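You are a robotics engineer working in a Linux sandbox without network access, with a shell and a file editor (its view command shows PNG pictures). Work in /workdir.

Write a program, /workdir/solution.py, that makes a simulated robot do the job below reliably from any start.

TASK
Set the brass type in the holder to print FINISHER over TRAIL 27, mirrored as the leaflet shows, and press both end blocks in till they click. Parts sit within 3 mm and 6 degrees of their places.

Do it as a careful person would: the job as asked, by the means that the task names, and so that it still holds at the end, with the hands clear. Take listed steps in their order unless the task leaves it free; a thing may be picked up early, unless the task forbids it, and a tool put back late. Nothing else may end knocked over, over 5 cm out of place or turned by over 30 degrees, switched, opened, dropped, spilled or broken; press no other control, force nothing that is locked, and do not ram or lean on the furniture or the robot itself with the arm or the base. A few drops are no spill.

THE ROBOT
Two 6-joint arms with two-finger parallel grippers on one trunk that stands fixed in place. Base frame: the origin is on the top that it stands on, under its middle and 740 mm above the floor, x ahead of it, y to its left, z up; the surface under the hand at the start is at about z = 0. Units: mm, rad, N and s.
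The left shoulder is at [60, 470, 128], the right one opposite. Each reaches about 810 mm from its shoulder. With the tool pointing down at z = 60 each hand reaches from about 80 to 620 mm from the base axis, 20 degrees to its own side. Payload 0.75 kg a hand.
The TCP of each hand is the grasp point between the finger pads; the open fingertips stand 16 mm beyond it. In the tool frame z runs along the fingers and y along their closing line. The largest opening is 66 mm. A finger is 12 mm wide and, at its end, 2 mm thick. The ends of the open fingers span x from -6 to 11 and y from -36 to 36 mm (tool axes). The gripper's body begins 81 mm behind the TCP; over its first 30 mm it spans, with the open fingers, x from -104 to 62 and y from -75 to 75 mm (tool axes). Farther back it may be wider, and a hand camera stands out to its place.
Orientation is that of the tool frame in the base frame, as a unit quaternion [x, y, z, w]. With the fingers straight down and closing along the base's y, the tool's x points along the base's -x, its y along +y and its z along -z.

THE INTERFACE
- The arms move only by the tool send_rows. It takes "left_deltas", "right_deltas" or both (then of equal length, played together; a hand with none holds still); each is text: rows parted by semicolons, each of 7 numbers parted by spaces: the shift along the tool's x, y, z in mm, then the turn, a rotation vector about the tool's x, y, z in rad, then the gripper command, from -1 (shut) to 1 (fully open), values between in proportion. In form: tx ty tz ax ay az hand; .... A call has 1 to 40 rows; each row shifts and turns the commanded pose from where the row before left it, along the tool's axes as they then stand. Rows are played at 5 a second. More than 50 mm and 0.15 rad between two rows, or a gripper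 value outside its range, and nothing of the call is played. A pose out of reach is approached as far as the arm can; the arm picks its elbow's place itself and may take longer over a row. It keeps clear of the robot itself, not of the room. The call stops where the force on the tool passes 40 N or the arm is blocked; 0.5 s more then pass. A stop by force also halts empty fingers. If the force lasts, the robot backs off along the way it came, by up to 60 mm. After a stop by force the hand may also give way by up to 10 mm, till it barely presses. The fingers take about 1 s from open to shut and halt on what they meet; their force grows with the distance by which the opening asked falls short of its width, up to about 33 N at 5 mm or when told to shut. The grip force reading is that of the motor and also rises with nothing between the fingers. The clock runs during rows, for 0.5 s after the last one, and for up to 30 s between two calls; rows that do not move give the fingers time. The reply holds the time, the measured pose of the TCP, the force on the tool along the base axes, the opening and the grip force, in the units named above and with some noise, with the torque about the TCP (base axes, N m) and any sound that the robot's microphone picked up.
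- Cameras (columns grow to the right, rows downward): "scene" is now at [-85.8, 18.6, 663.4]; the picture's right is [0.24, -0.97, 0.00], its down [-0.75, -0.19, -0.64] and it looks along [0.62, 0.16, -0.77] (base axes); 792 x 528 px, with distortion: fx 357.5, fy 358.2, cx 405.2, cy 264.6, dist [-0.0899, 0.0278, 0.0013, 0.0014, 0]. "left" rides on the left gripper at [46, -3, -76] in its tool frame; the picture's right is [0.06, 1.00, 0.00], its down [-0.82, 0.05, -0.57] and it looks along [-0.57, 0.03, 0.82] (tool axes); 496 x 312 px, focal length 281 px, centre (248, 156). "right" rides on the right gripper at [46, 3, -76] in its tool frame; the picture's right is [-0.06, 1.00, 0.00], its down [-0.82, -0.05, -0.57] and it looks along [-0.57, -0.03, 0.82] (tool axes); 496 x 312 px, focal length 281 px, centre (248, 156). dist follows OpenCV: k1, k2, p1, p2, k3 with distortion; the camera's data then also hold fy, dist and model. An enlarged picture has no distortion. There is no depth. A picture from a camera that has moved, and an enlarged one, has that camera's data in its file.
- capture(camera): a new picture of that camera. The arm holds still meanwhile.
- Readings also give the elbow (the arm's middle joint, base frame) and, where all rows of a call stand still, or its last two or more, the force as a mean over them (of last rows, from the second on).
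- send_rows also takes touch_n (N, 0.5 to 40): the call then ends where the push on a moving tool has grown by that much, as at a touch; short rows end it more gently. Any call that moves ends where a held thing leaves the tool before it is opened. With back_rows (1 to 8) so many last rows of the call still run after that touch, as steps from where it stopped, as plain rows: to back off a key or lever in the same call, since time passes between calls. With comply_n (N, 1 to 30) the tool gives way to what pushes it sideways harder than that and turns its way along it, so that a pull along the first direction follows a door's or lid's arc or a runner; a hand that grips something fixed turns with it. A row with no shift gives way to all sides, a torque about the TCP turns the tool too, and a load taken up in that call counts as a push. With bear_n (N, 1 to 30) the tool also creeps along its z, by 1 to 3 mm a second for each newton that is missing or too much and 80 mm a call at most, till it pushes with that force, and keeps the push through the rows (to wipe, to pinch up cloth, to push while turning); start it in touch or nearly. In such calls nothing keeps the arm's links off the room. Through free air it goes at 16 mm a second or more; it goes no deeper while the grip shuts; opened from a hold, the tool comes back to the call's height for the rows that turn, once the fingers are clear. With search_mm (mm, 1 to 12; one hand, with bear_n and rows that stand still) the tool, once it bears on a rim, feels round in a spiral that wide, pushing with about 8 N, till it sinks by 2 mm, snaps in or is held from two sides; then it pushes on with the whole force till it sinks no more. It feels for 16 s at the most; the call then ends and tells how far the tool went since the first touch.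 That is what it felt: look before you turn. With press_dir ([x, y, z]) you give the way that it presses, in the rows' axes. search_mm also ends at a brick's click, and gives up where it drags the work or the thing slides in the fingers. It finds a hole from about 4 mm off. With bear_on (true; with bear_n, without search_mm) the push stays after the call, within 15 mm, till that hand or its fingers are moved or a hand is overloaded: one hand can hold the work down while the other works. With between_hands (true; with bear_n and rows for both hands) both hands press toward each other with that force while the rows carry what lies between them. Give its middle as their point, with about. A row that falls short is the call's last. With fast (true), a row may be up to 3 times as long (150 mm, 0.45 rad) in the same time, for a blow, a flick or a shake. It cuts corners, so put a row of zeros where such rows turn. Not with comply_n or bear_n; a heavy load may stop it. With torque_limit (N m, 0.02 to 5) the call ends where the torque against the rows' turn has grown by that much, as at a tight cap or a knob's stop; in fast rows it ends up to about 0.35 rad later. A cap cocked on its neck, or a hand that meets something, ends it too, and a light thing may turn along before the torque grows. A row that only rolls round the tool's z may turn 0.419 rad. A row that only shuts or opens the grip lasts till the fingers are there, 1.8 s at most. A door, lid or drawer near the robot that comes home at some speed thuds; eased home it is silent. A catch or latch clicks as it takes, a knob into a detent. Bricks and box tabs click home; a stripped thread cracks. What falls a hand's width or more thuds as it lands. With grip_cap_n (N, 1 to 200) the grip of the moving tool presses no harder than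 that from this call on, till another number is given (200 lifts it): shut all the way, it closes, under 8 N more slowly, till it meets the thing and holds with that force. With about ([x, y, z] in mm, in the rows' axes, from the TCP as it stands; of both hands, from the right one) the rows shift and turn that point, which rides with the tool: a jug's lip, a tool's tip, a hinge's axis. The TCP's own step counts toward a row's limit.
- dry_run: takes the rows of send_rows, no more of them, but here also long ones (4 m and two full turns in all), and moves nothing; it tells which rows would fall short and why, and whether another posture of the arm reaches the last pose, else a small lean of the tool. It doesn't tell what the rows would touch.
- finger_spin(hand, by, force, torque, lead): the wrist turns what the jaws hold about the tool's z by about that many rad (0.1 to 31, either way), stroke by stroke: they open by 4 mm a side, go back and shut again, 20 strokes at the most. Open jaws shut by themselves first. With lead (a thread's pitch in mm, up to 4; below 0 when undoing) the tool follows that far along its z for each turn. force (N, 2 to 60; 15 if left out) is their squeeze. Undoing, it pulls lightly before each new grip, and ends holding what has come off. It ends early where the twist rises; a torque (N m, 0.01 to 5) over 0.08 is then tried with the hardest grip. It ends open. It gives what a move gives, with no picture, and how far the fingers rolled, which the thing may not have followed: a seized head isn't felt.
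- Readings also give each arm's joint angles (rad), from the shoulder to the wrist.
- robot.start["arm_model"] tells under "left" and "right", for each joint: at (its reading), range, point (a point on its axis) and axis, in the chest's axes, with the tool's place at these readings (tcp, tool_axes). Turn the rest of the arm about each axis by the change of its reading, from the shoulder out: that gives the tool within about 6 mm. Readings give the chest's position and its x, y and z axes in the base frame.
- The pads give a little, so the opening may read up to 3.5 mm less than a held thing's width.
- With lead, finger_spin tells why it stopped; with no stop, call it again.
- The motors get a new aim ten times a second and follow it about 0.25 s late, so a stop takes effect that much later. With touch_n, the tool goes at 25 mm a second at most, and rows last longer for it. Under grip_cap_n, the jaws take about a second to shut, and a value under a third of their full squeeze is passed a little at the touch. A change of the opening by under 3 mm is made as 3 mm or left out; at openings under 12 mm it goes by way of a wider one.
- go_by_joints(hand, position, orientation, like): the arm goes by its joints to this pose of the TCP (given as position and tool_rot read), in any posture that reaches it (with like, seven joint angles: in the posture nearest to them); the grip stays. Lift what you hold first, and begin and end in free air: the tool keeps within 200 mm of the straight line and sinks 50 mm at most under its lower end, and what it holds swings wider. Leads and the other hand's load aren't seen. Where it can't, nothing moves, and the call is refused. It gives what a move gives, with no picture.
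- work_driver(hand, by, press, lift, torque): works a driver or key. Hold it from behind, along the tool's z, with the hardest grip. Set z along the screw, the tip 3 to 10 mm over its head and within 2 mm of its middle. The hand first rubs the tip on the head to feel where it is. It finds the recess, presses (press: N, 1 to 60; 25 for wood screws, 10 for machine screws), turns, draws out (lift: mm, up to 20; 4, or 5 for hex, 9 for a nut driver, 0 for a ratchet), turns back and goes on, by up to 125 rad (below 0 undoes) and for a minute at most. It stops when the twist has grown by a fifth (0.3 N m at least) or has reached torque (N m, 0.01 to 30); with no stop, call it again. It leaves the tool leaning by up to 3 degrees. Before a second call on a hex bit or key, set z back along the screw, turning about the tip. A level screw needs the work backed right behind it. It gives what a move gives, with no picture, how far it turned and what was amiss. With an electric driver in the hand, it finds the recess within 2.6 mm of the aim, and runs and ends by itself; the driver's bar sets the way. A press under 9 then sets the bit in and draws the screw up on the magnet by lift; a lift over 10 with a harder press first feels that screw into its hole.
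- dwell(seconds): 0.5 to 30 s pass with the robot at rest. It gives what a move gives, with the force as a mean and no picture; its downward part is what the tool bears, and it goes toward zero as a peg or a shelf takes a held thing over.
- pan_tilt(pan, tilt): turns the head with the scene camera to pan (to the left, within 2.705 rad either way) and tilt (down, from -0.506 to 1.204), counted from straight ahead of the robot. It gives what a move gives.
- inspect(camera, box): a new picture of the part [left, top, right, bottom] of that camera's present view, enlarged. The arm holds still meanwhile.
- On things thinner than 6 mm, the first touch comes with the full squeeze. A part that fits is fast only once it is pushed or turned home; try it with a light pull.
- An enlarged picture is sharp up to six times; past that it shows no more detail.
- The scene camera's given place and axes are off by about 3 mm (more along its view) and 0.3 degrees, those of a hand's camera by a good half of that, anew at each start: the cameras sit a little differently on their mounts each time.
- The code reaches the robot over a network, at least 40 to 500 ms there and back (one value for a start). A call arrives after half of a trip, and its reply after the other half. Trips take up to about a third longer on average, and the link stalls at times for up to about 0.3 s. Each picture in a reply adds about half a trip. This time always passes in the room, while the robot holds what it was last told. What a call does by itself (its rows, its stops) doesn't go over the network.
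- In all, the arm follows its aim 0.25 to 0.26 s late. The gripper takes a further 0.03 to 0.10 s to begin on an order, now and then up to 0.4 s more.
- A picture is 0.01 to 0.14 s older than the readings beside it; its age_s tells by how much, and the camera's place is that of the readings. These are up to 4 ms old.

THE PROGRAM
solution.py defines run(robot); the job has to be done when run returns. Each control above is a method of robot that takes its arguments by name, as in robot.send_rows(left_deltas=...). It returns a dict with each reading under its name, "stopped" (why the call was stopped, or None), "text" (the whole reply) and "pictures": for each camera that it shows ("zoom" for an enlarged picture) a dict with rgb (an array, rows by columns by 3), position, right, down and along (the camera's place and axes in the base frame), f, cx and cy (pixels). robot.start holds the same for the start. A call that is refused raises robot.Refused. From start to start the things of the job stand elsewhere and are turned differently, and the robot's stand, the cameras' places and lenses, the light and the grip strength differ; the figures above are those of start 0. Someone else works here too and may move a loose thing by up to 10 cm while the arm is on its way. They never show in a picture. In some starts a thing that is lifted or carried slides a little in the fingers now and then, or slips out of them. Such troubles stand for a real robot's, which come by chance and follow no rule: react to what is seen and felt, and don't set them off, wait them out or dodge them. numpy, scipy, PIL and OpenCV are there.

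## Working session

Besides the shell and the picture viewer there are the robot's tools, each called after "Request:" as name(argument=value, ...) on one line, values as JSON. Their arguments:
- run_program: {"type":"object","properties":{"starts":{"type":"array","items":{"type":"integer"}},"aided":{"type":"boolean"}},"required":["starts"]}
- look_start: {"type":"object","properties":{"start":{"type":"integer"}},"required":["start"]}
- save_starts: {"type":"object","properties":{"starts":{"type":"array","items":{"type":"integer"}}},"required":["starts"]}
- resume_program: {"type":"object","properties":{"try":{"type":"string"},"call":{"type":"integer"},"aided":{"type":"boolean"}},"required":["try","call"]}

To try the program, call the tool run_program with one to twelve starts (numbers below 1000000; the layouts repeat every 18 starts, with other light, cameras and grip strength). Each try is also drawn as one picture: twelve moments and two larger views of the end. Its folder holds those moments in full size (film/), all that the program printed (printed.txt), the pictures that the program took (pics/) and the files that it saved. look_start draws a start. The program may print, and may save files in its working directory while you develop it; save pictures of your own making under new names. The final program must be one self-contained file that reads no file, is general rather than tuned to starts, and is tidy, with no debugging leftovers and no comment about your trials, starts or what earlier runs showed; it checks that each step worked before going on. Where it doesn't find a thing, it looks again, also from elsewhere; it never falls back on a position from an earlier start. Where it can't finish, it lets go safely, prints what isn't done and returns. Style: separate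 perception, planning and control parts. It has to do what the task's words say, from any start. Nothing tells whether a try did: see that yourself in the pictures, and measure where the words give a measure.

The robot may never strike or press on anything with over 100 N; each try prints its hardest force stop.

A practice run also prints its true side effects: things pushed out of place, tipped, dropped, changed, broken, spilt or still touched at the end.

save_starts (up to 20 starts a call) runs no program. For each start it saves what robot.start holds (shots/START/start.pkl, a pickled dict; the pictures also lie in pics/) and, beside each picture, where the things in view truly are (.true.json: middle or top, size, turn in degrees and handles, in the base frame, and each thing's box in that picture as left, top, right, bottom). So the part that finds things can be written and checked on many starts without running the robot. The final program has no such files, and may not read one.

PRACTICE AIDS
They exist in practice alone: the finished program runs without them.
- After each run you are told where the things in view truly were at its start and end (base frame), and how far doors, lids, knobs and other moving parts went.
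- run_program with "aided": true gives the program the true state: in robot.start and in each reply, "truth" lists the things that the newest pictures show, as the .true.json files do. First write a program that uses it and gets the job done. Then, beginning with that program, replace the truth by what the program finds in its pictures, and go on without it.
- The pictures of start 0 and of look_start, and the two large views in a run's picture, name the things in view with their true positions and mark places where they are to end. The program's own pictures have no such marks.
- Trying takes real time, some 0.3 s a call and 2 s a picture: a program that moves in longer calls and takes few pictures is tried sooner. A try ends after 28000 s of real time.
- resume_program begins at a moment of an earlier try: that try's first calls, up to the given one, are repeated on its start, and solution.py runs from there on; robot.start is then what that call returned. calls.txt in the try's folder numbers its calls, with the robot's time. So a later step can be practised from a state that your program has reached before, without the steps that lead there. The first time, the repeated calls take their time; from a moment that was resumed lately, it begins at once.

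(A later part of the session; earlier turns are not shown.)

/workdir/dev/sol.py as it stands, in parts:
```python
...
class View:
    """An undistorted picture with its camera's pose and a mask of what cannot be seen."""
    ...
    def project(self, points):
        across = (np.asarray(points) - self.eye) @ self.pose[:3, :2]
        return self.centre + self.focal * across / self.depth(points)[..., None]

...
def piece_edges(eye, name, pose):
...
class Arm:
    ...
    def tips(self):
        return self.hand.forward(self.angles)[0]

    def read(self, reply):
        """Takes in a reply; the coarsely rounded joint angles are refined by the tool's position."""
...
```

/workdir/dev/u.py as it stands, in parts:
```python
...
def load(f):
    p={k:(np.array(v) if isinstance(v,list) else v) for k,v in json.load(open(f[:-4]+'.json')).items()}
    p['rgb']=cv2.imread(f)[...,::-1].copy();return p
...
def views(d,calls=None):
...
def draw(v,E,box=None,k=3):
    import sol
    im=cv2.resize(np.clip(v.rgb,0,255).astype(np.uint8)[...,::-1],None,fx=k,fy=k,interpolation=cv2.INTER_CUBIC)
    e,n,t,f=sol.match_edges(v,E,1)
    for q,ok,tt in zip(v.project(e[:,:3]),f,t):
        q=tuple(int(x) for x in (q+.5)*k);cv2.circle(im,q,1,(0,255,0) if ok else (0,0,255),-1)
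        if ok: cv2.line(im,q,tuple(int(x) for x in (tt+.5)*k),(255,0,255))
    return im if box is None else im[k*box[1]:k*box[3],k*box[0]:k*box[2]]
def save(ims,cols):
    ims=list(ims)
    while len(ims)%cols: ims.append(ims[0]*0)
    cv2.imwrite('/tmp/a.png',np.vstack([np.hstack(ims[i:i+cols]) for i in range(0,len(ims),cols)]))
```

```bash
cd /workdir && cat src/7_control.py src/8_job.py
```

```text
# ======================================================================================
# Control
# ======================================================================================

FULL_OPENING = 66.0
ROW_TIME = 0.2
FAST, SLOW = 130.0, 15.0
LEVERS = np.array([450.0, 450.0, 400.0, 220.0, 220.0, 40.0])


class Friction:
    """How far each joint comes to rest from its command, by its load and the way it last turned.

    Each joint has a small Kalman filter over the terms 1, load, way and way x load, in mrad.
    """

    def __init__(self):
        self.terms = np.array([(0, 0, -2, 0), (-1, 22, -9, -10), (4, 4, -8, 0),
                               (0, 0, -1, 0), (0, 0, -4, 0), (0, 0, -3, 0)], float)
        doubts = [(1, 0, 1, 0), (5, 8, 4, 5), (4, 4, 3, 2), (1, 0, 1, 0), (2, 0, 2, 0), (1, 0, 2, 0)]
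        self.covariances = np.array([np.diag(np.square(doubt)) for doubt in doubts], float)
        self.noise = np.array([2.0, 3.0, 4.0, 2.0, 3.5, 3.5])

    @staticmethod
    def features(loads, ways):
        return np.c_[np.ones(6), loads, ways, ways * loads]

    def lag(self, loads, ways):
        return (self.features(loads, ways) * self.terms).sum(1) / 1000

    def learn(self, loads, ways, lags):
        for joint, feature in enumerate(self.features(loads, ways)):
            if ways[joint]:
                covariance = self.covariances[joint] + np.diag([0.01, 0, 0.01, 0]) * self.noise[joint] ** 2
                gain = covariance @ feature / (feature @ covariance @ feature + self.noise[joint] ** 2)
                self.terms[joint] += gain * (1000 * lags[joint] - feature @ self.terms[joint])
                self.covariances[joint] = covariance - np.outer(gain, feature @ covariance)


class Arm:
    """Drives one arm so that its true fingertips go where they are wanted."""

    def __init__(self, robot, side):
        self.robot, self.side = robot, side
        self.hand = Hand(robot.start, side)
        self.chain = self.hand.chain
        self.friction = Friction()
        self.angles = self.chain.zero
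        self.read(robot.start)
        self.commanded = self.chain.tool
        self.opening = FULL_OPENING

    @property
    def tips(self):
        return self.hand.forward(self.angles)[0]

    def read(self, reply):
        """Takes in a reply; the coarsely rounded joint angles are refined by the tool's position."""
        angles = np.array(reply[f"{self.side}_joint angles"])[JOINTS]
        pose, jacobian = self.chain.forward(angles)
        slopes = jacobian[:3]
        miss = reply[f"{self.side}_position"] - pose[:3, 3]
        angles = angles + slopes.T @ np.linalg.solve(slopes @ slopes.T + 280.0 ** 2 * np.eye(3), miss)
        self.hand.fade(2 + norm((angles - self.angles) * np.maximum(LEVERS, 100)))
        self.angles, self.width, self.reply = angles, reply[f"{self.side}_width"], reply

    def play(self, poses, **options):
        """Sends the tool through these poses, one a row. Gives the reason if the arm was stopped."""
        rows = []
        for pose in poses:
            step = difference(inverse(self.commanded) @ pose, np.eye(4))
            for left in range(int(max(norm(step[:3]) / 48, norm(step[3:]) / 0.145)) + 1, 0, -1):
                step = difference(inverse(self.commanded) @ pose, np.eye(4)) / left
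                self.commanded = self.commanded @ make_pose(step[:3], step[3:])
                rows.append(" ".join(f"{value:.6f}" for value in (*step, 2 * self.opening / FULL_OPENING - 1)))
        for first in range(0, len(rows), 40):
            self.read(self.robot.send_rows(**{f"{self.side}_deltas": ";".join(rows[first:first + 40])}, **options))
            if self.reply["stopped"]:
                self.commanded = self.chain.forward(self.angles)[0]
                return self.reply["stopped"]
        return None

    def stroke(self, goal, speed, free=False):
        """Moves the tips straight toward a goal, leading each joint by its friction. Tells if it ran to its end."""
        way = difference(goal, self.tips)
        length = max(norm(way[:3]), 140 * norm(way[3:]))
        count = int(length / speed / ROW_TIME + 0.4 * length ** 0.5) + 2
        times = np.arange(1, count + 1) / count
        path = straight_path(self.hand, self.angles, goal, times ** 2 * (3 - 2 * times))
        if path is None:
            raise Setback(f"the {self.side} arm cannot reach its goal")
        anchor, ways, poses = self.angles, np.zeros(6), []
        for angles in path:
            turning = abs(angles - anchor) * LEVERS > 0.3
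            ways, anchor = np.where(turning, np.sign(angles - anchor), ways), np.where(turning, angles, anchor)
            command = angles - self.friction.lag(self.chain.loads(angles), ways)
            poses.append(self.chain.forward(command)[0])
        stopped = self.play(poses)
        if free and not stopped:
            self.friction.learn(self.chain.loads(self.angles), ways, self.angles - command)
        return not stopped

    def glide(self, goal, speed=FAST):
        """Moves through free air. Friction alone can stop a fast move, so it is tried once more, slowly."""
        if not (self.stroke(goal, speed, True) or "force" in self.reply["stopped"] and self.stroke(goal, speed / 3, True)):
            raise Setback(f"the {self.side} arm was {self.reply['stopped']}")

    def settle(self, goal, tolerance):
        """Corrects the tips until they are within a tolerance (mm along the tool's axes) of a goal."""
        for _ in range(8):
            miss = difference(inverse(goal) @ self.tips, np.eye(4))
            if np.all(abs(miss[:3]) < tolerance) and norm(miss[3:]) < 1.2 * DEG:
                return
            self.glide(goal, 2 * SLOW)

    def set_opening(self, opening):
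        self.opening = opening
        self.play([self.commanded])

    def jump(self, goal):
        """Goes to a goal in free air by the joints, which also makes the commanded pose known exactly."""
        angles = self.hand.solve(goal)
        pose = self.chain.forward(angles)[0]
        self.read(self.robot.go_by_joints(hand=self.side, position=pose[:3, 3].tolist(),
                                          orientation=Rotation.from_matrix(pose[:3, :3]).as_quat().tolist(),
                                          like=np.insert(angles, 2, 0.0).tolist()))
        self.commanded = pose

    def look(self):
        """A view from the hand's camera, placed as the hand is thought to be."""
        height, width = np.shape(self.robot.start["pictures"][self.side]["rgb"])[:2]
        view = View(self.robot.inspect(camera=self.side, box=[0, 0, width, height])["pictures"]["zoom"])
        view.pose = self.tips @ self.hand.mount
        return view


# ======================================================================================
# The job
# ======================================================================================

PARKING_HEIGHT = 200.0
SETTING_GAP = 3.5


class Worker:
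    """The skills of one arm: taking, carrying, putting down and setting pieces."""

    def __init__(self, robot, side):
        self.arm = Arm(robot, side)
        self.table = None
        self.held = self.seat = None
        self.parked = self.oriented = False

    def look(self, ignored=None):
        """Takes a picture and brings the hand's pose and the held piece's seat up to date."""
        arm = self.arm
        view = arm.look()
        if self.held is not None:
            seat = fit_held(view, self.held.name, arm.tips, self.seat) if arm.width > 8 else None
            if seat is None:
                self.held = None
                raise Setback(f"{label(self.held.name)} has slipped")
            self.seat, self.held.pose = seat, arm.tips @ seat
            view.paint(view.hidden, self.held.corners, 5)
        hide_fingers(view, arm.tips, arm.width)
        self.located = arm.hand.locate(view, arm.angles, self.table, ignored)
        return view

    def rise(self, height=CARRY_HEIGHT):
        if self.arm.tips[2, 3] < height - 6:
            self.arm.glide(at_height(self.arm.tips, height))

    def travel(self, goal):
        self.rise()
        self.parked = False
        for waypoint in plan_route(self.arm.hand, self.arm.angles, goal, self.table):
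            self.arm.glide(waypoint)

    def park(self):
        """Takes the hand out of the head camera's view and the other arm's way."""
        if self.parked:
            return
        shoulder = self.arm.chain.shoulder
        goal = make_pose((shoulder[0] + 240, shoulder[1] + 70 * (shoulder[1] > 0), PARKING_HEIGHT)) @ FINGERS_DOWN
        if self.table is not None:
            self.travel(goal)
        self.arm.jump(goal)
        if self.arm.opening < 30:
            self.arm.set_opening(40.0)
        self.parked = True

    def orient(self):
        """Finds the hand's errors for the first time, from high over the holder or a tray."""
        arm = self.arm
        for thing in sorted([self.table.holder] + self.table.trays, key=lambda pose: norm(pose[:3, 3] - arm.chain.shoulder)):
            toward = (thing[:3, 3] - arm.chain.shoulder) * (1, 1, 0)
            place = arm.chain.shoulder + unit(toward) * np.clip(norm(toward) - 20, 250, 520)
            for height in (120, 90):
                self.travel(at_height(level_pose(place, np.arctan2(toward[1], toward[0])) @ FINGERS_DOWN, height))
                self.look()
            if self.located:
                self.oriented = True
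                return
        raise Setback(f"the {arm.side} hand's camera does not find the holder or a tray")

    def sight(self, piece, reach):
        """The pose of a loose piece as the hand's camera sees it."""
        seen = confirm(self.look(piece), piece, reach, 1.5)
        if seen is None:
            raise Setback(f"{label(piece.name)} is not where it was")
        piece.pose = seen.pose
        return seen.pose

    def take(self, move):
        arm, piece = self.arm, move.piece
        if not self.oriented:
            self.orient()
        arm.opening = move.opening
        self.travel(at_height(piece.pose @ move.grip, CARRY_HEIGHT))
        arm.settle(raised(self.sight(piece, 9) @ move.grip, 16), (1.5, 1.5, 3))
        arm.settle(self.sight(piece, 3) @ move.grip, (1.2, 1.0, 1.0))
        seat = inverse(arm.tips) @ piece.pose
        arm.set_opening(0.0)
        if abs(arm.width + 1.5 - abs(move.grip[:3, 1]) @ piece.size) > 3:
            raise Setback(f"the fingers did not close on {label(piece.name)}")
        slip = difference(seat @ move.grip, np.eye(4))
        self.held, self.seat = piece, make_pose(slip[:3] * (1, 0, 1), slip[3:] * (0, 1, 0)) @ inverse(move.grip)
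        self.table.loose.remove(piece)
        self.rise()
        self.look()

    def holding_at(self, pose):
        """The pose of the tips that has the held piece in this pose."""
        return pose @ inverse(self.seat)

    def release(self, opening):
        """Lets go, lifts the hand and checks that the piece stands where it was left."""
        piece, self.held = self.held, None
        pose = self.arm.tips @ self.seat
        piece.pose = level_pose(np.r_[pose[:2, 3], self.table.ground(pose[:3, 3])], yaw_of(pose))
        self.table.loose.append(piece)
        self.arm.set_opening(opening)
        self.rise()
        self.sight(piece, 4)

    def put_down(self, move):
        self.travel(at_height(self.holding_at(move.goal), CARRY_HEIGHT))
        self.arm.glide(self.holding_at(raised(move.goal, 7)))
        self.look()
        self.arm.stroke(self.holding_at(raised(move.goal, -1)), SLOW)
        self.release(move.opening)

    def offset_from(self, slot):
        """Where the held piece's foot is from a slot, along the holder's axes."""
        return ((self.arm.tips @ self.seat)[:3, 3] - slot[:3, 3]) @ self.table.holder[:3, :3]

    def beside(self, slot, offset):
        """The pose of the tips that has the held piece's foot at this offset from a slot."""
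        return self.holding_at(make_pose(self.table.holder[:3, :3] @ offset) @ slot)

    def set_type(self, move, slack):
        """Lowers the held type into its channel short of its slot and slides it up to the line."""
        arm, slot, back = self.arm, move.goal, -slack - SETTING_GAP
        self.travel(at_height(self.beside(slot, (back, 0, 0)), CARRY_HEIGHT))
        self.look()
        for _ in range(6):
            arm.glide(self.beside(slot, (back, 0, 12)), 3 * SLOW)
            self.look()
            arm.settle(self.beside(slot, (back, 0, 11)), (1.2, 0.8, 2))
            arm.stroke(self.beside(slot, (back, 0, 2)), SLOW)
            self.look()
            if self.offset_from(slot)[2] < 5:
                break
        else:
            raise Setback(f"{label(self.held.name)} does not enter the channel")
        for push in (1.0, 2.0, 3.0):
            arm.stroke(self.beside(slot, (push, 0, 0.5)), SLOW)
            self.look()
            if self.offset_from(slot)[0] > -0.7:
                break
        self.release(30.0)

    def set_block(self, move, slack):
        arm, slot, back = self.arm, move.goal, -slack / 2 - 1.0
        self.travel(at_height(self.beside(slot, (back, 0, 0)), CARRY_HEIGHT))
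        self.look()
        arm.settle(self.beside(slot, (back - 1, 0, 25)), (1.0, 1.5, 3))
        arm.glide(self.beside(slot, (back, 0, 12)), 2 * SLOW)
        self.look()
        arm.settle(self.beside(slot, (back, 0, 11)), (1.0, 0.8, 2))
        for z in (6, 3, 0, -3, -6, -9, -12):
            ok = arm.stroke(self.beside(slot, (back, 0, z)), SLOW)
            self.look()
            self.offset_from(slot)
            if not ok or "click" in arm.reply["text"]:
                break
        self.release(30.0)


class Job:
    def __init__(self, robot):
        self.surveyor = Surveyor(robot)
        self.workers = {side: Worker(robot, side) for side in ("left", "right")}
        self.hands = [worker.arm.hand for worker in self.workers.values()]
        self.table = None

    def survey(self):
        for worker in self.workers.values():
            worker.park()
            if self.table is None:
                worker.arm.hand.calibrate_mount(View(worker.arm.robot.inspect(camera=worker.arm.side, box=[0, 0, 496, 312])["pictures"]["zoom"]), worker.arm.width)
        self.table = table = self.surveyor.survey(self.table.pieces if self.table else ())
        for line, text in enumerate(LINES):
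            for index, name in enumerate(text + BLOCK):
                slot = slot_pose(table, line, index)
                found = [piece for piece in table.loose if piece.name == name and norm(piece.pose[:3, 3] - slot[:3, 3]) < 6]
                if not found:
                    break
                table.loose.remove(found[0])
                table.lines[line].append(found[0])
        for worker in self.workers.values():
            worker.table = table

    def worker(self, side):
        for other, worker in self.workers.items():
            if other != side:
                worker.park()
        return self.workers[side]

    def fetch(self, name, slot):
        """Has an arm take a piece of this name for a slot, by way of a bare spot if need be. Gives its move."""
        pieces = [piece for piece in self.table.loose if piece.name == name]
        if not pieces:
            raise Setback(f"{label(name)} is not in sight")
        piece = min(pieces, key=lambda piece: norm(piece.middle - slot[:3, 3]))
        for _ in range(4):
            move = plan_move(self.hands, self.table, piece, slot)
            worker = self.worker(move.side)
            worker.take(move)
            if move.final:
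                return move
            worker.put_down(move)
        raise Setback(f"{label(name)} cannot be brought to the holder")

    def set_line(self, line, count):
        pieces = self.table.lines[line]
        for index in range(len(pieces), count):
            slack = -apply(inverse(slot_pose(self.table, line, index - 1)), pieces[-1].middle)[0] if pieces else 0.0
            move = self.fetch((LINES[line] + BLOCK)[index], slot_pose(self.table, line, index))
            worker = self.workers[move.side]
            (worker.set_block if move.piece.name == BLOCK else worker.set_type)(move, max(slack, 0.0))
            self.table.loose.remove(move.piece)
            pieces.append(move.piece)


def run(robot):
    job = Job(robot)
    for _ in range(4):
        try:
            job.survey()
            for count, line in itertools.product((8, 9), range(len(LINES))):
                job.set_line(line, count)
            job.survey()
            return
        except Setback as setback:
            print(setback)
            if any(worker.held for worker in job.workers.values()):
                return
```

```bash
cd /workdir && cat dev/wrap.py dev/hooks.py dev/tr.sh dev/ed.py dev/build.sh; ls dev
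```

```text
"dev wrapper: records replies, traces skills"
import sol,pickle,time,traceback,sys,numpy as np,functools,gzip
from sol import *
np.set_printoptions(precision=1,suppress=True,linewidth=200)
class S: n=0;t=0;f=None;data=[];job=None
def log(*a): print('%4d %6.1f'%(S.n,S.t),*a,file=S.f,flush=True)
class Rec:
    def __init__(s,robot):
        s.r=robot;s.start=robot.start;s.Refused=robot.Refused;s.f=open('replies.pkl','wb');pickle.dump(robot.start,s.f)
    def __getattr__(s,k):
        def call(**kw):
            try: r=getattr(s.r,k)(**kw)
            except s.Refused as e: pickle.dump((k,kw,str(e)),s.f);log('REFUSED',k,e);raise
            S.n+=1;S.t=r.get('t',S.t);c=dict(r);c['pictures']={n:{a:b for a,b in p.items() if a!='rgb'} for n,p in r.get('pictures',{}).items()}
            pickle.dump((k,kw,c),s.f);s.f.flush();note(k,r);return r
        return call
def note(k,r):
    if k not in('inspect','capture'):
        x=[l for l in r['text'].split('\n') if not l.startswith(('t:','left_','right_','left joints','right joints','stop','chest','head pan'))]
        if x or r.get('stopped'): log('TEXT',k,r.get('stopped'),x)
def patch(o,name,after=None,before=None):
    f=getattr(o,name)
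    @functools.wraps(f)
    def g(*a,**k):
        b=before(*a,**k) if before else None
        r=f(*a,**k)
        if after: after(r,b,*a,**k)
        return r
    setattr(o,name,g)
U=np.array([1,1,1,1/DEG,1/DEG,1/DEG])
def six(T): return difference(T,np.eye(4))*U
exec(open('/workdir/dev/hooks.py').read())
def main(robot,fn=None,rec=True):
    S.f=open('trace.txt' if rec else '/tmp/trace.txt','w');t=time.process_time()
    try: (fn or sol.run)(Rec(robot) if rec else robot)
    except Exception: traceback.print_exc(file=S.f);print(traceback.format_exc()[-400:])
    log('cpu',time.process_time()-t)
    if rec: pickle.dump(S.data,open('data.pkl','wb'))
def _g(r,b,arm,goal,speed=FAST,free=False,**k):
    log('  glide' if free else '  touch',arm.side[0],goal[:3,3],'miss',six(inverse(goal)@arm.tips),'F%.0f'%norm(arm.reply[arm.side+'_contact_force']))
    S.data.append(('mv',arm.side,S.n,free,b,arm.hand.solve(goal),arm.angles,six(inverse(goal)@arm.tips),np.array(arm.reply[arm.side+'_contact_force']),S.fr));S.fr=None
patch(sol.Arm,'stroke',_g,lambda arm,*a,**k:arm.angles);S.fr=None
patch(sol.Friction,'learn',before=lambda s,loads,ways,lags:setattr(S,'fr',(loads,ways,lags,s.lag(loads,ways))))
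patch(sol.Arm,'set_opening',lambda r,b,arm,o:log('  grip',o,'w',arm.width,'f',arm.reply[arm.side+'_grasp_force']))
patch(sol.Arm,'jump',lambda r,b,arm,goal:log('  jump',arm.side[0],six(inverse(goal)@arm.tips)))
patch(sol,'fit_landmarks',lambda f,b,*a:log('    loc n%d s%.2f'%(f.seen,f.support),f.offset*U,'sd',np.sqrt(np.diag(f.covariance))*U))
patch(sol,'fit_held',lambda r,b,v,n,t,s:log('    held',None if r is None else six(r@make_pose(UP*GRIP_HEIGHT)@FINGERS_DOWN),'n%d s%.2f'%(S.fit.seen,S.fit.support)))
patch(sol,'fit_model',lambda f,b,*a,**k:setattr(S,'fit',f))
patch(sol,'glyph_likeness',lambda f,b,*a,**k:setattr(S,'lk',f));S.lk=0
def _c(r,b,v,p,*a,**k):
    if v.focal<500 or r is None: log('    confirm',repr(p.name),None if r is None else six(inverse(p.pose)@r.pose),'s%.2f l%.2f'%(S.fit.support,S.lk))
patch(sol,'confirm',_c)
patch(sol.Surveyor,'survey',lambda t,b,*a:log('SURVEY',t.holder[:2,3],'leaf',None if t.leaflet is None else t.leaflet[:3,3],'trays',len(t.trays),'bare',len(t.bare),len(t.loose),' '.join('%r(%.0f,%.0f,%.0f)'%(p.name,*p.pose[:2,3],yaw_of(p.pose)/DEG) for p in t.loose)))
for _n in ('take','put_down','set_type'):
    patch(sol.Worker,_n,before=lambda w,m,*a,_n=_n:log(_n.upper(),m.side,repr(m.piece.name),m.piece.pose[:3,3],'->',m.goal[:3,3],'grip','%.0f/%.0f'%(yaw_of(m.grip@FINGERS_DOWN)/DEG,np.arcsin(m.grip[2,0])/DEG),m.opening))
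patch(sol.Worker,'offset_from',lambda r,b,*a:log('   offset',r))
patch(sol.Setback,'__init__',before=lambda s,*a:log('SETBACK',*a))
patch(sol.Job,'__init__',before=lambda s,*a:setattr(S,'job',s))
patch(sol.Job,'survey',lambda r,b,j:[log('LINE',' '.join('%s(%.1f,%.1f,%.0f)'%(p.name,*six(inverse(slot_pose(j.table,l,i))@p.pose)[[0,1,5]]) for i,p in enumerate(L))) for l,L in enumerate(j.table.lines) if L])
import copy
patch(sol.Worker,'look',lambda v,b,w,ignored=None,**k:S.data.append(('look',w.arm.side,S.n,v.pose.copy(),w.arm.tips,w.arm.width,w.held and w.held.name,w.seat,copy.deepcopy((ignored,dataclasses.replace(w.table,bare=None))),w.located)))
import dataclasses
# tr.sh run from to [egrep pattern]
awk -v a=$2 -v b=$3 '$1>=a && $1<=b' /workdir/runs/$1/trace.txt | grep -E "${4:-.}" | sed 's/  */ /g;s/\[ /[/g;s/ \]/]/g;s/ sd .*//;s/-0\. /0 /g;s/\. / /g;s/^ *\([0-9]*\) [0-9.]*/\1/' | cut -c1-${5:-200}
import glob
def F(n): return glob.glob('/workdir/src/%s_*.py'%n)[0]
def sub(n,*pairs):
    p=F(n);s=open(p).read()
    for a,b in zip(pairs[::2],pairs[1::2]):
        assert s.count(a)==1,(p,a,s.count(a));s=s.replace(a,b)
    open(p,'w').write(s)
def block(n,a,b,new):
    p=F(n);s=open(p).read();i=s.index(a);j=s.index(b,i+1) if b else len(s);open(p,'w').write(s[:i]+new+s[j:])
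cd /workdir; cat src/[0-9]*.py > dev/sol.py
__pycache__
ba.py
build.sh
ed.py
glyph.py
glyph2.py
glyph_avg.pkl
hooks.py
lay.py
loc.pkl
mont.py
pm.py
replay.py
sol.py
t1.py
t2.py
t3.py
t4.py
t5.py
t6.py
t7.py
t8.py
t9.py
tr.sh
u.py
wrap.py
x.py
```

Request:
resume_program(try="012_start6", call=529, aided=true)

```text
start 6: the program ran to its end; ended at 913 s after 133 calls; force stops 0; side effects: none; picture: runs/013_start6/film.png
truly, at the start (base frame, mm): letter f type middle [365.0, -34.0, 18.0], turned -82.0 degrees; letter i type middle [273.0, 452.0, 18.0], turned -91.0 degrees; letter n type middle [222.0, 408.0, 18.0], turned -91.0 degrees; letter i type middle [322.0, -86.0, 18.0], turned -82.0 degrees; letter s type middle [421.0, -72.0, 18.0], turned -82.0 degrees; letter h type middle [322.0, 406.0, 18.0], turned -91.0 degrees; letter e type middle [378.0, -124.0, 18.0], turned -82.0 degrees; letter r type middle [272.0, 362.0, 18.0], turned -91.0 degrees; letter t type middle [222.0, 363.0, 18.0], turned -91.0 degrees; letter r type middle [415.0, -28.0, 18.0], turned -82.0 degrees; letter a type middle [323.0, 451.0, 18.0], turned -91.0 degrees; letter i type middle [328.0, -131.0, 18.0], turned -82.0 degrees; letter l type middle [272.0, 407.0, 18.0], turned -91.0 degrees; blank space type middle [372.0, -79.0, 17.0], turned -82.0 degrees; figure two type middle [322.0, 361.0, 18.0], turned -91.0 degrees; figure seven type middle [316.0, -41.0, 18.0], turned -82.0 degrees
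truly, at the end (base frame, mm): letter i type middle [353.0, 152.0, 34.0], turned -90.0 degrees; letter e type middle [407.0, 197.0, 34.0], turned -90.0 degrees; letter r type middle [407.0, 212.0, 34.0], turned -90.0 degrees; letter t type middle [353.0, 107.0, 34.0], turned -90.0 degrees; letter r type middle [353.0, 122.0, 34.0], turned -90.0 degrees; letter a type middle [353.0, 137.0, 34.0], turned -90.0 degrees; letter l type middle [353.0, 167.0, 34.0], turned -90.0 degrees; blank space type middle [353.0, 182.0, 33.0], turned -90.0 degrees; figure two type middle [353.0, 197.0, 34.0], turned -90.0 degrees; figure seven type middle [353.0, 212.0, 34.0], turned -90.0 degrees; end block middle [407.0, 231.0, 32.0], turned -90.0 degrees; end block middle [353.0, 231.0, 32.0], turned -90.0 degrees; type tray middle [372.0, -79.0, 6.0], turned -82.0 degrees; stamping foil roll middle [680.0, -380.0, 30.0], turned -77.0 degrees
```

```bash
cd /workdir && sh dev/tr.sh 013_start6 0 999 'X |TEXT|SETB' 220
```

```text
40 X hover tips [-3.14 0.09 25.34] F [4.2, -2.1, 7.1] [([407.0, 231.0, 45.0], 0, [35.0, 55.0])]
42 X 7 tips [-3.68 -0.69 20.5] F [4.0, -1.9, 6.7] [([406.0, 231.0, 40.0], 0, [30.0, 50.0])]
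44 X 4 tips [-2.58 0.63 16.96] F [-3.5, 2.8, 3.4] [([408.0, 230.0, 37.0], 1, [26.0, 47.0])]
46 X 2 tips [-3.32 -0.19 14.78] F [3.3, -2.0, 6.4] [([407.0, 231.0, 34.0], 1, [24.0, 44.0])]
48 X 1 tips [-3.17 0.03 14.67] F [-14.4, 9.9, -2.0] [([407.0, 230.0, 34.0], 0, [24.0, 44.0])]
50 X 0 tips [-3.18 0.18 14.37] F [8.7, -5.7, 2.4] [([407.0, 230.0, 34.0], 0, [24.0, 44.0])]
52 X -1 tips [-2.98 0.02 13.74] F [4.7, -4.7, 6.6] [([407.0, 230.0, 33.0], 0, [23.0, 43.0])]
54 X -2 tips [-3.27 0.11 13.47] F [4.7, -3.5, 12.2] [([407.0, 230.0, 33.0], 0, [23.0, 43.0])]
56 X -3 tips [-3.17 0.16 13.37] F [6.5, -4.6, 16.3] [([407.0, 230.0, 33.0], 0, [23.0, 43.0])]
57 TEXT send_rows None ['heard: snap']
58 X -5 tips [-3.76 -0.08 12.57] F [2.8, -2.2, 16.0] [([407.0, 231.0, 32.0], 0, [22.0, 42.0])]
60 X open tips [-3.01 0.79 8.23] F [4.5, -0.6, 6.0] [([407.0, 231.0, 32.0], 0, [22.0, 42.0])]
62 X up tips [-3.82 -0.64 31.47] F [-2.7, 0.7, -9.7] [([407.0, 231.0, 32.0], 0, [22.0, 42.0])]
69 X ('press', 5) tips [-1.71 -0.3 24.9] F [-0.2, -0.2, 5.2] [([407.0, 231.0, 32.0], 0, [22.0, 42.0])]
71 X ('press', 2) tips [-1.12 0.14 22.19] F [1.0, -0.1, 4.1] [([407.0, 231.0, 32.0], 0, [22.0, 42.0])]
73 X ('press', 0) tips [-1.2 0.47 19.96] F [3.8, -4.1, 5.9] [([407.0, 231.0, 32.0], 0, [22.0, 42.0])]
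75 X ('press', -2) tips [-1.39 0.49 19.1] F [0.8, 0.4, 8.5] [([407.0, 231.0, 32.0], 0, [22.0, 42.0])]
77 X ('press', -4) tips [-1.4 0.55 19.11] F [6.2, -2.7, 14.9] [([407.0, 231.0, 32.0], 0, [22.0, 42.0])]
79 X ('press', -6) tips [-1.32 0.96 19.09] F [4.6, -2.4, 17.8] [([407.0, 231.0, 32.0], 0, [22.0, 42.0])]
81 X ('press', -8) tips [-1.11 0.88 19.1] F [5.0, -2.3, 21.1] [([407.0, 231.0, 32.0], 0, [22.0, 42.0])]
83 X ('press', -10) tips [-1.09 0.93 18.98] F [4.2, -3.2, 22.0] [([407.0, 231.0, 32.0], 0, [22.0, 42.0])]
85 X end tips [-1.53 -0.02 46.11] F [-1.5, 2.3, -9.4] [([407.0, 231.0, 32.0], 0, [22.0, 42.0])]
99 X hover tips [-1.25 0.36 26.28] F [2.3, -2.2, 7.3] [([353.0, 230.0, 43.0], 0, [33.0, 53.0])]
101 X 7 tips [-1.4 0.05 21.58] F [3.2, -2.1, 6.4] [([352.0, 230.0, 39.0], 0, [29.0, 49.0])]
103 X 3 tips [-1.16 0.29 19.14] F [2.6, -1.9, 6.4] [([353.0, 229.0, 36.0], 0, [26.0, 46.0])]
105 X 1 tips [-1.12 0.69 16.48] F [3.3, -3.1, 8.1] [([353.0, 230.0, 34.0], 5, [23.0, 45.0])]
107 X open tips [-1.34 0.61 15.53] F [4.1, -3.6, 6.0] [([353.0, 231.0, 33.0], 0, [23.0, 43.0])]
109 X up tips [-1.94 -0.11 35.91] F [-1.7, 1.3, -9.3] [([353.0, 231.0, 33.0], 0, [23.0, 43.0])]
117 X ('press', 5) tips [-1.8 0.71 24.62] F [2.4, -1.6, 6.4] [([353.0, 231.0, 33.0], 0, [23.0, 43.0])]
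119 X ('press', 2) tips [-0.56 0.26 21.24] F [-0.9, 2.9, 2.7] [([353.0, 231.0, 33.0], 0, [23.0, 43.0])]
121 X ('press', 0) tips [-0.57 0.19 21.16] F [0.0, -0.7, 5.0] [([353.0, 231.0, 33.0], 0, [23.0, 43.0])]
123 X ('press', -2) tips [-0.47 0.59 20.84] F [7.3, -6.7, 16.1] [([353.0, 231.0, 33.0], 0, [23.0, 43.0])]
125 X ('press', -4) tips [-0.22 0.72 20.79] F [4.5, -4.3, 17.7] [([353.0, 231.0, 33.0], 0, [23.0, 43.0])]
126 TEXT send_rows None ['heard: snap']
127 X ('press', -6) tips [-0.3 0.8 20.01] F [5.0, -2.8, 19.4] [([353.0, 231.0, 32.0], 0, [22.0, 42.0])]
129 X ('press', -8) tips [-0.38 0.9 20.11] F [4.2, -2.4, 22.9] [([353.0, 231.0, 32.0], 0, [22.0, 42.0])]
131 X ('press', -10) tips [-0.17 1.1 20.14] F [0.6, 0.1, 26.4] [([353.0, 231.0, 32.0], 0, [22.0, 42.0])]
133 X end tips [0.45 0.78 47.42] F [-2.5, 1.5, -10.3] [([353.0, 231.0, 32.0], 0, [22.0, 42.0])]
```

```bash
cd /workdir && sh dev/tr.sh 013_start6 85 107 '' 150; cat runs/012_start5/printed.txt; ls runs/012_start5; grep -n "left the tool" runs/012_start5/trace.txt | cut -c1-120
```

```text
85 X end tips [-1.53 -0.02 46.11] F [-1.5, 2.3, -9.4] [([407.0, 231.0, 32.0], 0, [22.0, 42.0])]
85 TAKE left '#' [163.74 26.56 0.] -> [350.63 228.75 20.] grip 0/-0 36.0
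86 glide l [163.74 26.56 68.] miss [-0.35 -1.44 -0.59 -0.05 0.08 0.09] F19
87 loc n0 s0.00 [0 0 0 0 0 0.]
88 glide l [165.2 27.84 28.] miss [0.12 -0.69 1.81 0.3 -0.01 0.07] F8
89 loc n0 s0.00 [0 0 0 0 0 0.]
90 glide l [165.2 27.84 12.] miss [0.19 0.19 0.1 -0.02 -0.09 -0.09] F8
91 grip 0.0 w 19.0 f 27.7
92 glide l [165 27.96 68.] miss [-0.81 -1.28 2.76 0.17 -0.11 0.01] F11
93 held [-0.18 -0.02 3.71 0.09 -0.48 -0.02] n106 s0.99
93 loc n0 s0.00 [0 0 0 0 0 0.]
94 glide l [350.64 230.89 68.] miss [-2.4 2.21 0.19 -0.3 -0.26 0.02] F12
95 held [-0.13 -0.04 3.71 0.1 -0.43 -0.04] n106 s0.96
95 loc n262 s0.90 [-0.21 -0.11 0.01 0.72 0.11 0.31]
96 glide l [350.64 230.89 60.71] miss [-0.56 -0.19 0.68 -0.01 -0.02 0.04] F4
97 glide l [350.64 230.39 46.71] miss [-0.14 -0.02 0.6 0.02 0.04 0.02] F8
98 held [-1.17 0.06 5.11 0.02 18.4 -0.02] n114 s0.87
98 loc n245 s0.90 [-0.36 0.27 -0.17 -0.02 -0.01 0.07]
99 X hover tips [-1.25 0.36 26.28] F [2.3, -2.2, 7.3] [([353.0, 230.0, 43.0], 0, [33.0, 53.0])]
100 touch l [350.64 230.09 42.71] miss [0.05 0.04 1.12 0.07 0.1 0.09] F7
101 X 7 tips [-1.4 0.05 21.58] F [3.2, -2.1, 6.4] [([352.0, 230.0, 39.0], 0, [29.0, 49.0])]
102 touch l [350.64 230.09 38.71] miss [-0.18 0.28 -0.43 0.12 0.16 0.09] F7
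103 X 3 tips [-1.16 0.29 19.14] F [2.6, -1.9, 6.4] [([353.0, 229.0, 36.0], 0, [26.0, 46.0])]
104 touch l [350.64 230.09 36.71] miss [-0.22 0.68 0.23 0.07 0.01 0.06] F9
105 X 1 tips [-1.12 0.69 16.48] F [3.3, -3.1, 8.1] [([353.0, 230.0, 34.0], 5, [23.0, 45.0])]
106 grip 30 w 30.0 f 0.2
107 X open tips [-1.34 0.61 15.53] F [4.1, -3.6, 6.0] [([353.0, 231.0, 33.0], 0, [23.0, 43.0])]
the left arm was stopped in row 7 (left hand): the held thing left the tool; the commanded pose is now the measured one
calls.txt
data.pkl
film
film.png
pics
printed.txt
replies.pkl
solution.py
trace.txt
415: 285  455.5 TEXT send_rows stopped in row 7 (left hand): the held thing left the tool; the commanded pose is now the
417: 285  455.5 SETBACK the left arm was stopped in row 7 (left hand): the held thing left the tool; the commanded pose 
```

```bash
cd /workdir && cat dev/u.py dev/pm.py dev/replay.py
```

```text
import json,numpy as np,cv2
from scipy.spatial.transform import Rotation as Rot
np.set_printoptions(precision=2,suppress=True,linewidth=200)
def load(f):
    p={k:(np.array(v) if isinstance(v,list) else v) for k,v in json.load(open(f[:-4]+'.json')).items()}
    p['rgb']=cv2.imread(f)[...,::-1].copy();return p
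def back(p,uv,z):
    K=np.array([[p['f'],0,p['cx']],[0,p.get('fy',p['f']),p['cy']],[0,0,1]])
    n=cv2.undistortPoints(np.array(uv,float).reshape(-1,1,2),K,np.array(p.get('dist',np.zeros(5)))).reshape(-1,2)
    d=n[:,:1]*p['right']+n[:,1:]*p['down']+p['along']
    return p['position']+d*((z-p['position'][2])/d[:,2:])
def plots(fn,panels,cols=3,W=420,H=300):
    "panels: list of (title,[(x,y),...],line)"
    ims=[];C=[(200,0,0),(0,0,220),(0,150,0),(0,140,220),(150,0,150),(100,100,100),(150,150,0)]
    for P in panels:
        t,S=P[:2];im=np.full((H,W,3),255,np.uint8)
        X=np.concatenate([s[0] for s in S]);Y=np.concatenate([s[1] for s in S]);x0,x1,y0,y1=X.min(),X.max()+1e-9,Y.min(),Y.max()+1e-9
        f=lambda x,y:(int(45+(x-x0)/(x1-x0)*(W-55)),int(H-20-(y-y0)/(y1-y0)*(H-40)))
        if y0<0<y1: cv2.line(im,f(x0,0),f(x1,0),(200,200,200))
        if x0<0<x1: cv2.line(im,f(0,y0),f(0,y1),(200,200,200))
        for i,s in enumerate(S):
            pts=[f(x,y) for x,y in zip(*s)]
            for q in pts: cv2.circle(im,q,2,C[i%7],-1)
            if len(P)>2: cv2.polylines(im,[np.array(pts)],False,C[i%7])
        for s,q in ((t,(60,12)),('%.3g'%y1,(0,22)),('%.3g'%y0,(0,H-20)),('%.3g'%x0,(40,H-4)),('%.3g'%x1,(W-45,H-4))): cv2.putText(im,s,q,0,.4,(0,0,0))
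        ims.append(im)
    while len(ims)%cols: ims.append(ims[0]*0+255)
    cv2.imwrite(fn,np.vstack([np.hstack(ims[i:i+cols]) for i in range(0,len(ims),cols)]))
def replies(d):
    import pickle
    f=open(f'/workdir/runs/{d}/replies.pkl','rb');st=pickle.load(f);L=[]
    try:
        while 1:L.append(pickle.load(f))
    except Exception: pass
    return st,L
def picfiles(d):
    "call number -> picture file"
    import glob
    st,L=replies(d);F=sorted(glob.glob(f'/workdir/runs/{d}/pics/*.png'),key=lambda f:int(f.split('/')[-1].split('_')[0]));F=[f for f in F if '/000_' not in f]
    L=[x for x in L if not isinstance(x[2],str)]
    return dict(zip([i+1 for i,x in enumerate(L) if x[0] in('inspect','capture')],F))
def views(d,calls=None):
    "call -> (kw,picture,last readings)"
    st,L=replies(d);P=picfiles(d);last=st;out={}
    for i,(k,kw,r) in enumerate([x for x in L if not isinstance(x[2],str)]):
        if k in('inspect','capture'):
            if calls is None or i+1 in calls:
                p=dict(list(r['pictures'].values())[0]);p['rgb']=cv2.imread(P[i+1])[...,::-1];out[i+1]=(kw,p,last)
        else: last=r
    return out
def draw(v,E,box=None,k=3):
    import sol
    im=cv2.resize(np.clip(v.rgb,0,255).astype(np.uint8)[...,::-1],None,fx=k,fy=k,interpolation=cv2.INTER_CUBIC)
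    e,n,t,f=sol.match_edges(v,E,1)
    for q,ok,tt in zip(v.project(e[:,:3]),f,t):
        q=tuple(int(x) for x in (q+.5)*k);cv2.circle(im,q,1,(0,255,0) if ok else (0,0,255),-1)
        if ok: cv2.line(im,q,tuple(int(x) for x in (tt+.5)*k),(255,0,255))
    return im if box is None else im[k*box[1]:k*box[3],k*box[0]:k*box[2]]
def save(ims,cols):
    ims=list(ims)
    while len(ims)%cols: ims.append(ims[0]*0)
    cv2.imwrite('/tmp/a.png',np.vstack([np.hstack(ims[i:i+cols]) for i in range(0,len(ims),cols)]))
"python3 pm.py cols width run:call,call ... [crop=l,t,r,b]"
import sys,u,cv2,numpy as np,os
cols,w=int(sys.argv[1]),int(sys.argv[2]);ims=[];crop=None
if os.path.exists('/tmp/a.png'): os.remove('/tmp/a.png')
for a in sys.argv[3:]:
    if a.startswith('crop='): crop=[int(x) for x in a[5:].split(',')];continue
    d,c=a.split(':');P=u.picfiles(d)
    for n in c.split(','):
        im=cv2.imread(P[int(n)])
        if crop: im=im[crop[1]:crop[3],crop[0]:crop[2]]
        im=cv2.resize(im,(w,ims[0].shape[0] if ims else w*im.shape[0]//im.shape[1]),interpolation=cv2.INTER_CUBIC);cv2.putText(im,d[4:]+':'+n,(3,14),0,.5,(0,255,255));ims.append(im)
while len(ims)%cols: ims.append(ims[0]*0)
cv2.imwrite('/tmp/a.png',np.vstack([np.hstack(ims[i:i+cols]) for i in range(0,len(ims),cols)]))
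import sys,u,cv2,pickle,wrap
class End(BaseException): pass
class R:
    class Refused(Exception): pass
    def __init__(s,d,stop=10**9):
        s.start,s.L=u.replies(d);s.P=u.picfiles(d);s.i=0;s.stop=stop
    def __getattr__(s,k):
        def call(**kw):
            if s.i>=len(s.L) or wrap.S.n>=s.stop: raise End()
            k2,kw2,r=s.L[s.i];s.i+=1
            if k2!=k: print('diverged',s.i,k,k2);raise End()
            if isinstance(r,str): raise s.Refused(r)
            wrap.S.n+=1;r=dict(r);r['pictures']={n:dict(p,rgb=cv2.imread(s.P[wrap.S.n])[...,::-1]) for n,p in r['pictures'].items()} if wrap.S.n in s.P else {}
            return r
        return call
def replay(d,stop=10**9):
    wrap.S.n=0;wrap.S.data=[]
    try: wrap.main(R(d,stop),rec=False)
    except End: pass
    return wrap.S.job
if __name__=='__main__':
    for d in sys.argv[1:]: replay(d);pickle.dump(wrap.S.data,open(f'/workdir/runs/{d}/data.pkl','wb'))
```

```bash
cd /workdir/dev && cat > x.py <<'E'
import u,pickle,sol,numpy as np
from sol import *
d='013_start6'
D={r[2]:r for r in pickle.load(open(f'../runs/{d}/data.pkl','rb')) if r[0]=='look'}
V=u.views(d,[87,89,93,95,98,38,39]);ims=[]
print(sorted(D))
for n in (89,93,95,98):
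    _,side,_,vp,tips,w,held,seat,(ign,t),loc=D[n]
    v=View(V[n][1]);v.pose=vp;print(v.size)
    if held: seat=D[93][7]
    E=piece_edges(v.eye,'#',tips@seat if held else ign.pose)
    c=v.project(E[:,:3]).mean(0).astype(int)
    ims.append(u.draw(v,E,(c[0]-110,c[1]-100,c[0]+110,c[1]+100),2))
u.save(ims,2)
E
python3 x.py
```

```text
[23, 25, 27, 29, 33, 36, 39, 87, 89, 93, 95, 98]
[496 312]
[496 312]
[496 312]
[496 312]Traceback (most recent call last):
  File "/workdir/dev/x.py", line 14, in <module>
    u.save(ims,2)
    ~~~~~~^^^^^^^
  File "/workdir/dev/u.py", line 62, in save
    cv2.imwrite('/tmp/a.png',np.vstack([np.hstack(ims[i:i+cols]) for i in range(0,len(ims),cols)]))
                                        ~~~~~~~~~^^^^^^^^^^^^^^^
    return _nx.concatenate(arrs, 1, dtype=dtype, casting=casting)
           ~~~~~~~~~~~~~~~^^^^^^^^^^^^^^^^^^^^^^^^^^^^^^^^^^^^^^^
ValueError: all the input array dimensions except for the concatenation axis must match exactly, but along dimension 0, the array at index 0 has size 0 and the array at index 1 has size 400
```

View /tmp/a.png

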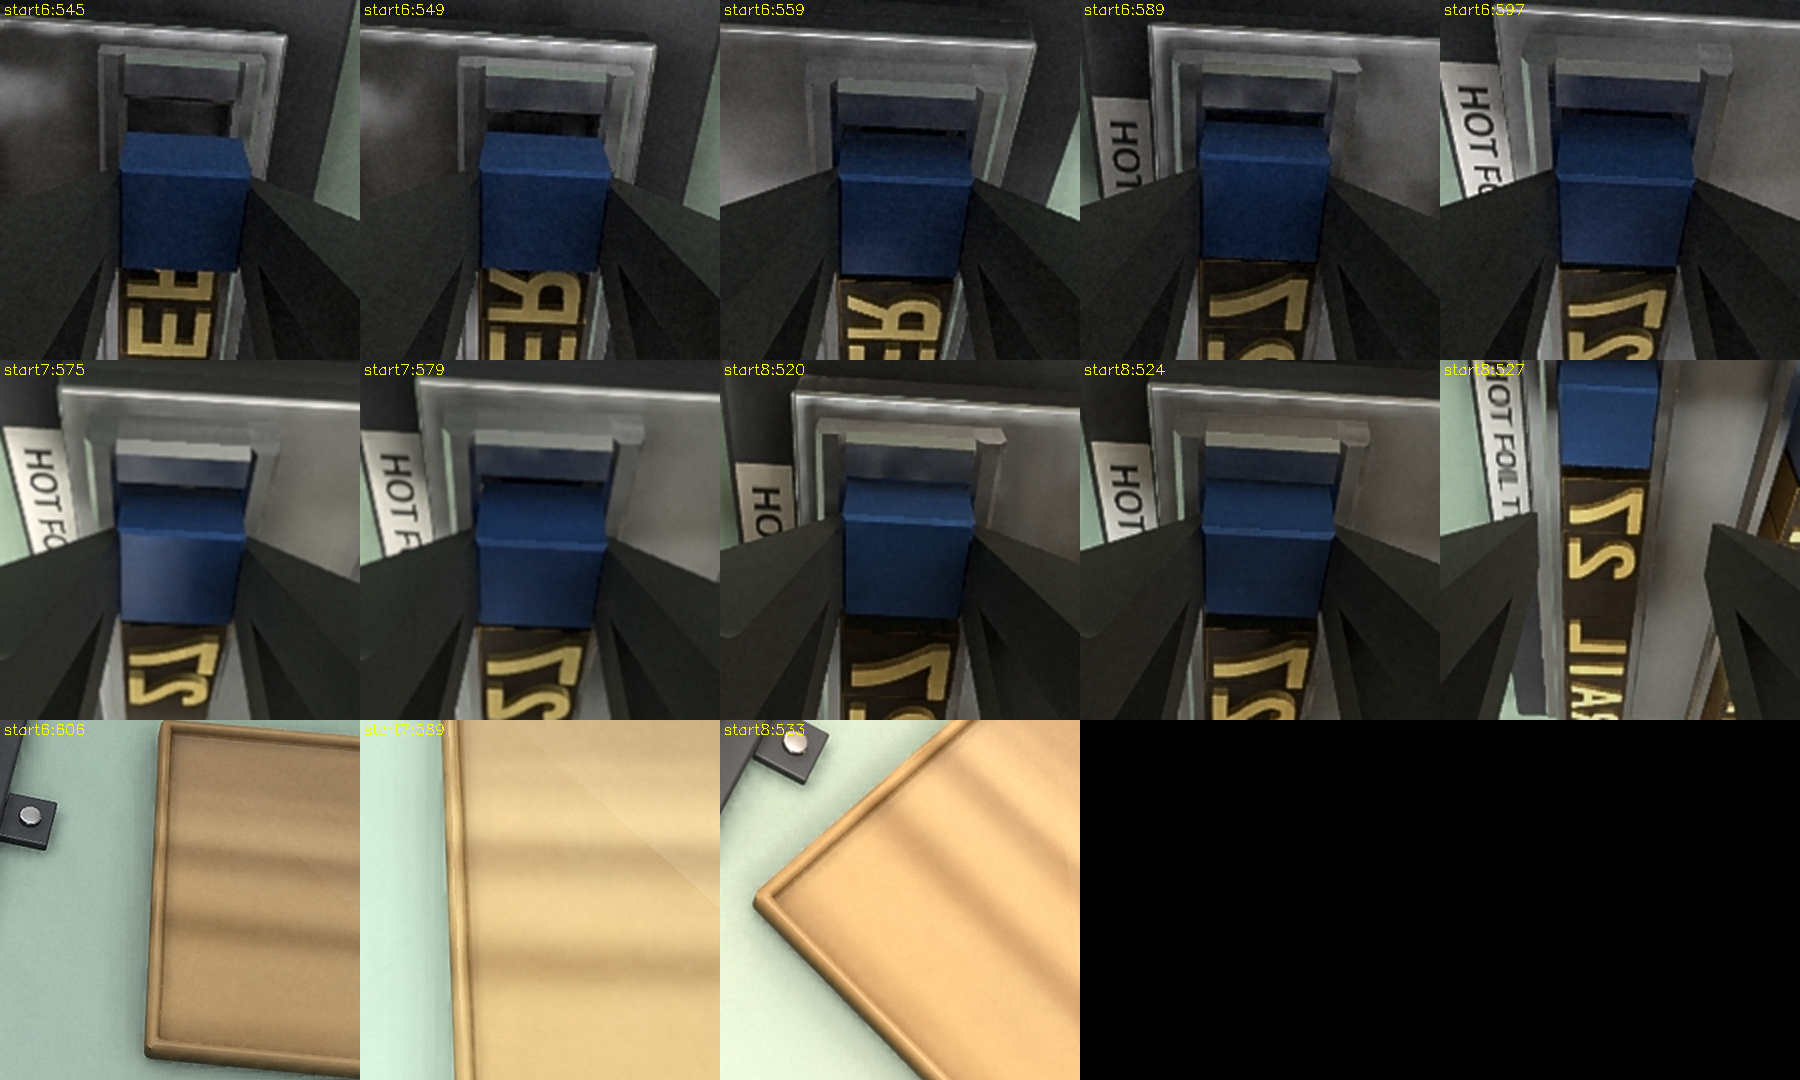

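```bash
cd /workdir/dev && python3 - <<'E'
s=open('u.py').read()
s=s.replace("    return im if box is None else im[k*box[1]:k*box[3],k*box[0]:k*box[2]]","    if box is None: return im\n    if np.ndim(box)==0: c=v.project(E[:,:3]).mean(0).astype(int);box=(c[0]-box,c[1]-box,c[0]+box,c[1]+box)\n    im=cv2.copyMakeBorder(im,600,600,600,600,0);return im[600+k*box[1]:600+k*box[3],600+k*box[0]:600+k*box[2]]")
open('u.py','w').write(s)
E
sed -i 's/ims.append(u.draw.*/ims.append(u.draw(v,E,50,4))/;s/u.save(ims,2)/u.save(ims,4)/' x.py; python3 x.py
```

```text
[23, 25, 27, 29, 33, 36, 39, 87, 89, 93, 95, 98]
[496 312]
[496 312]
[496 312]
[496 312]
```

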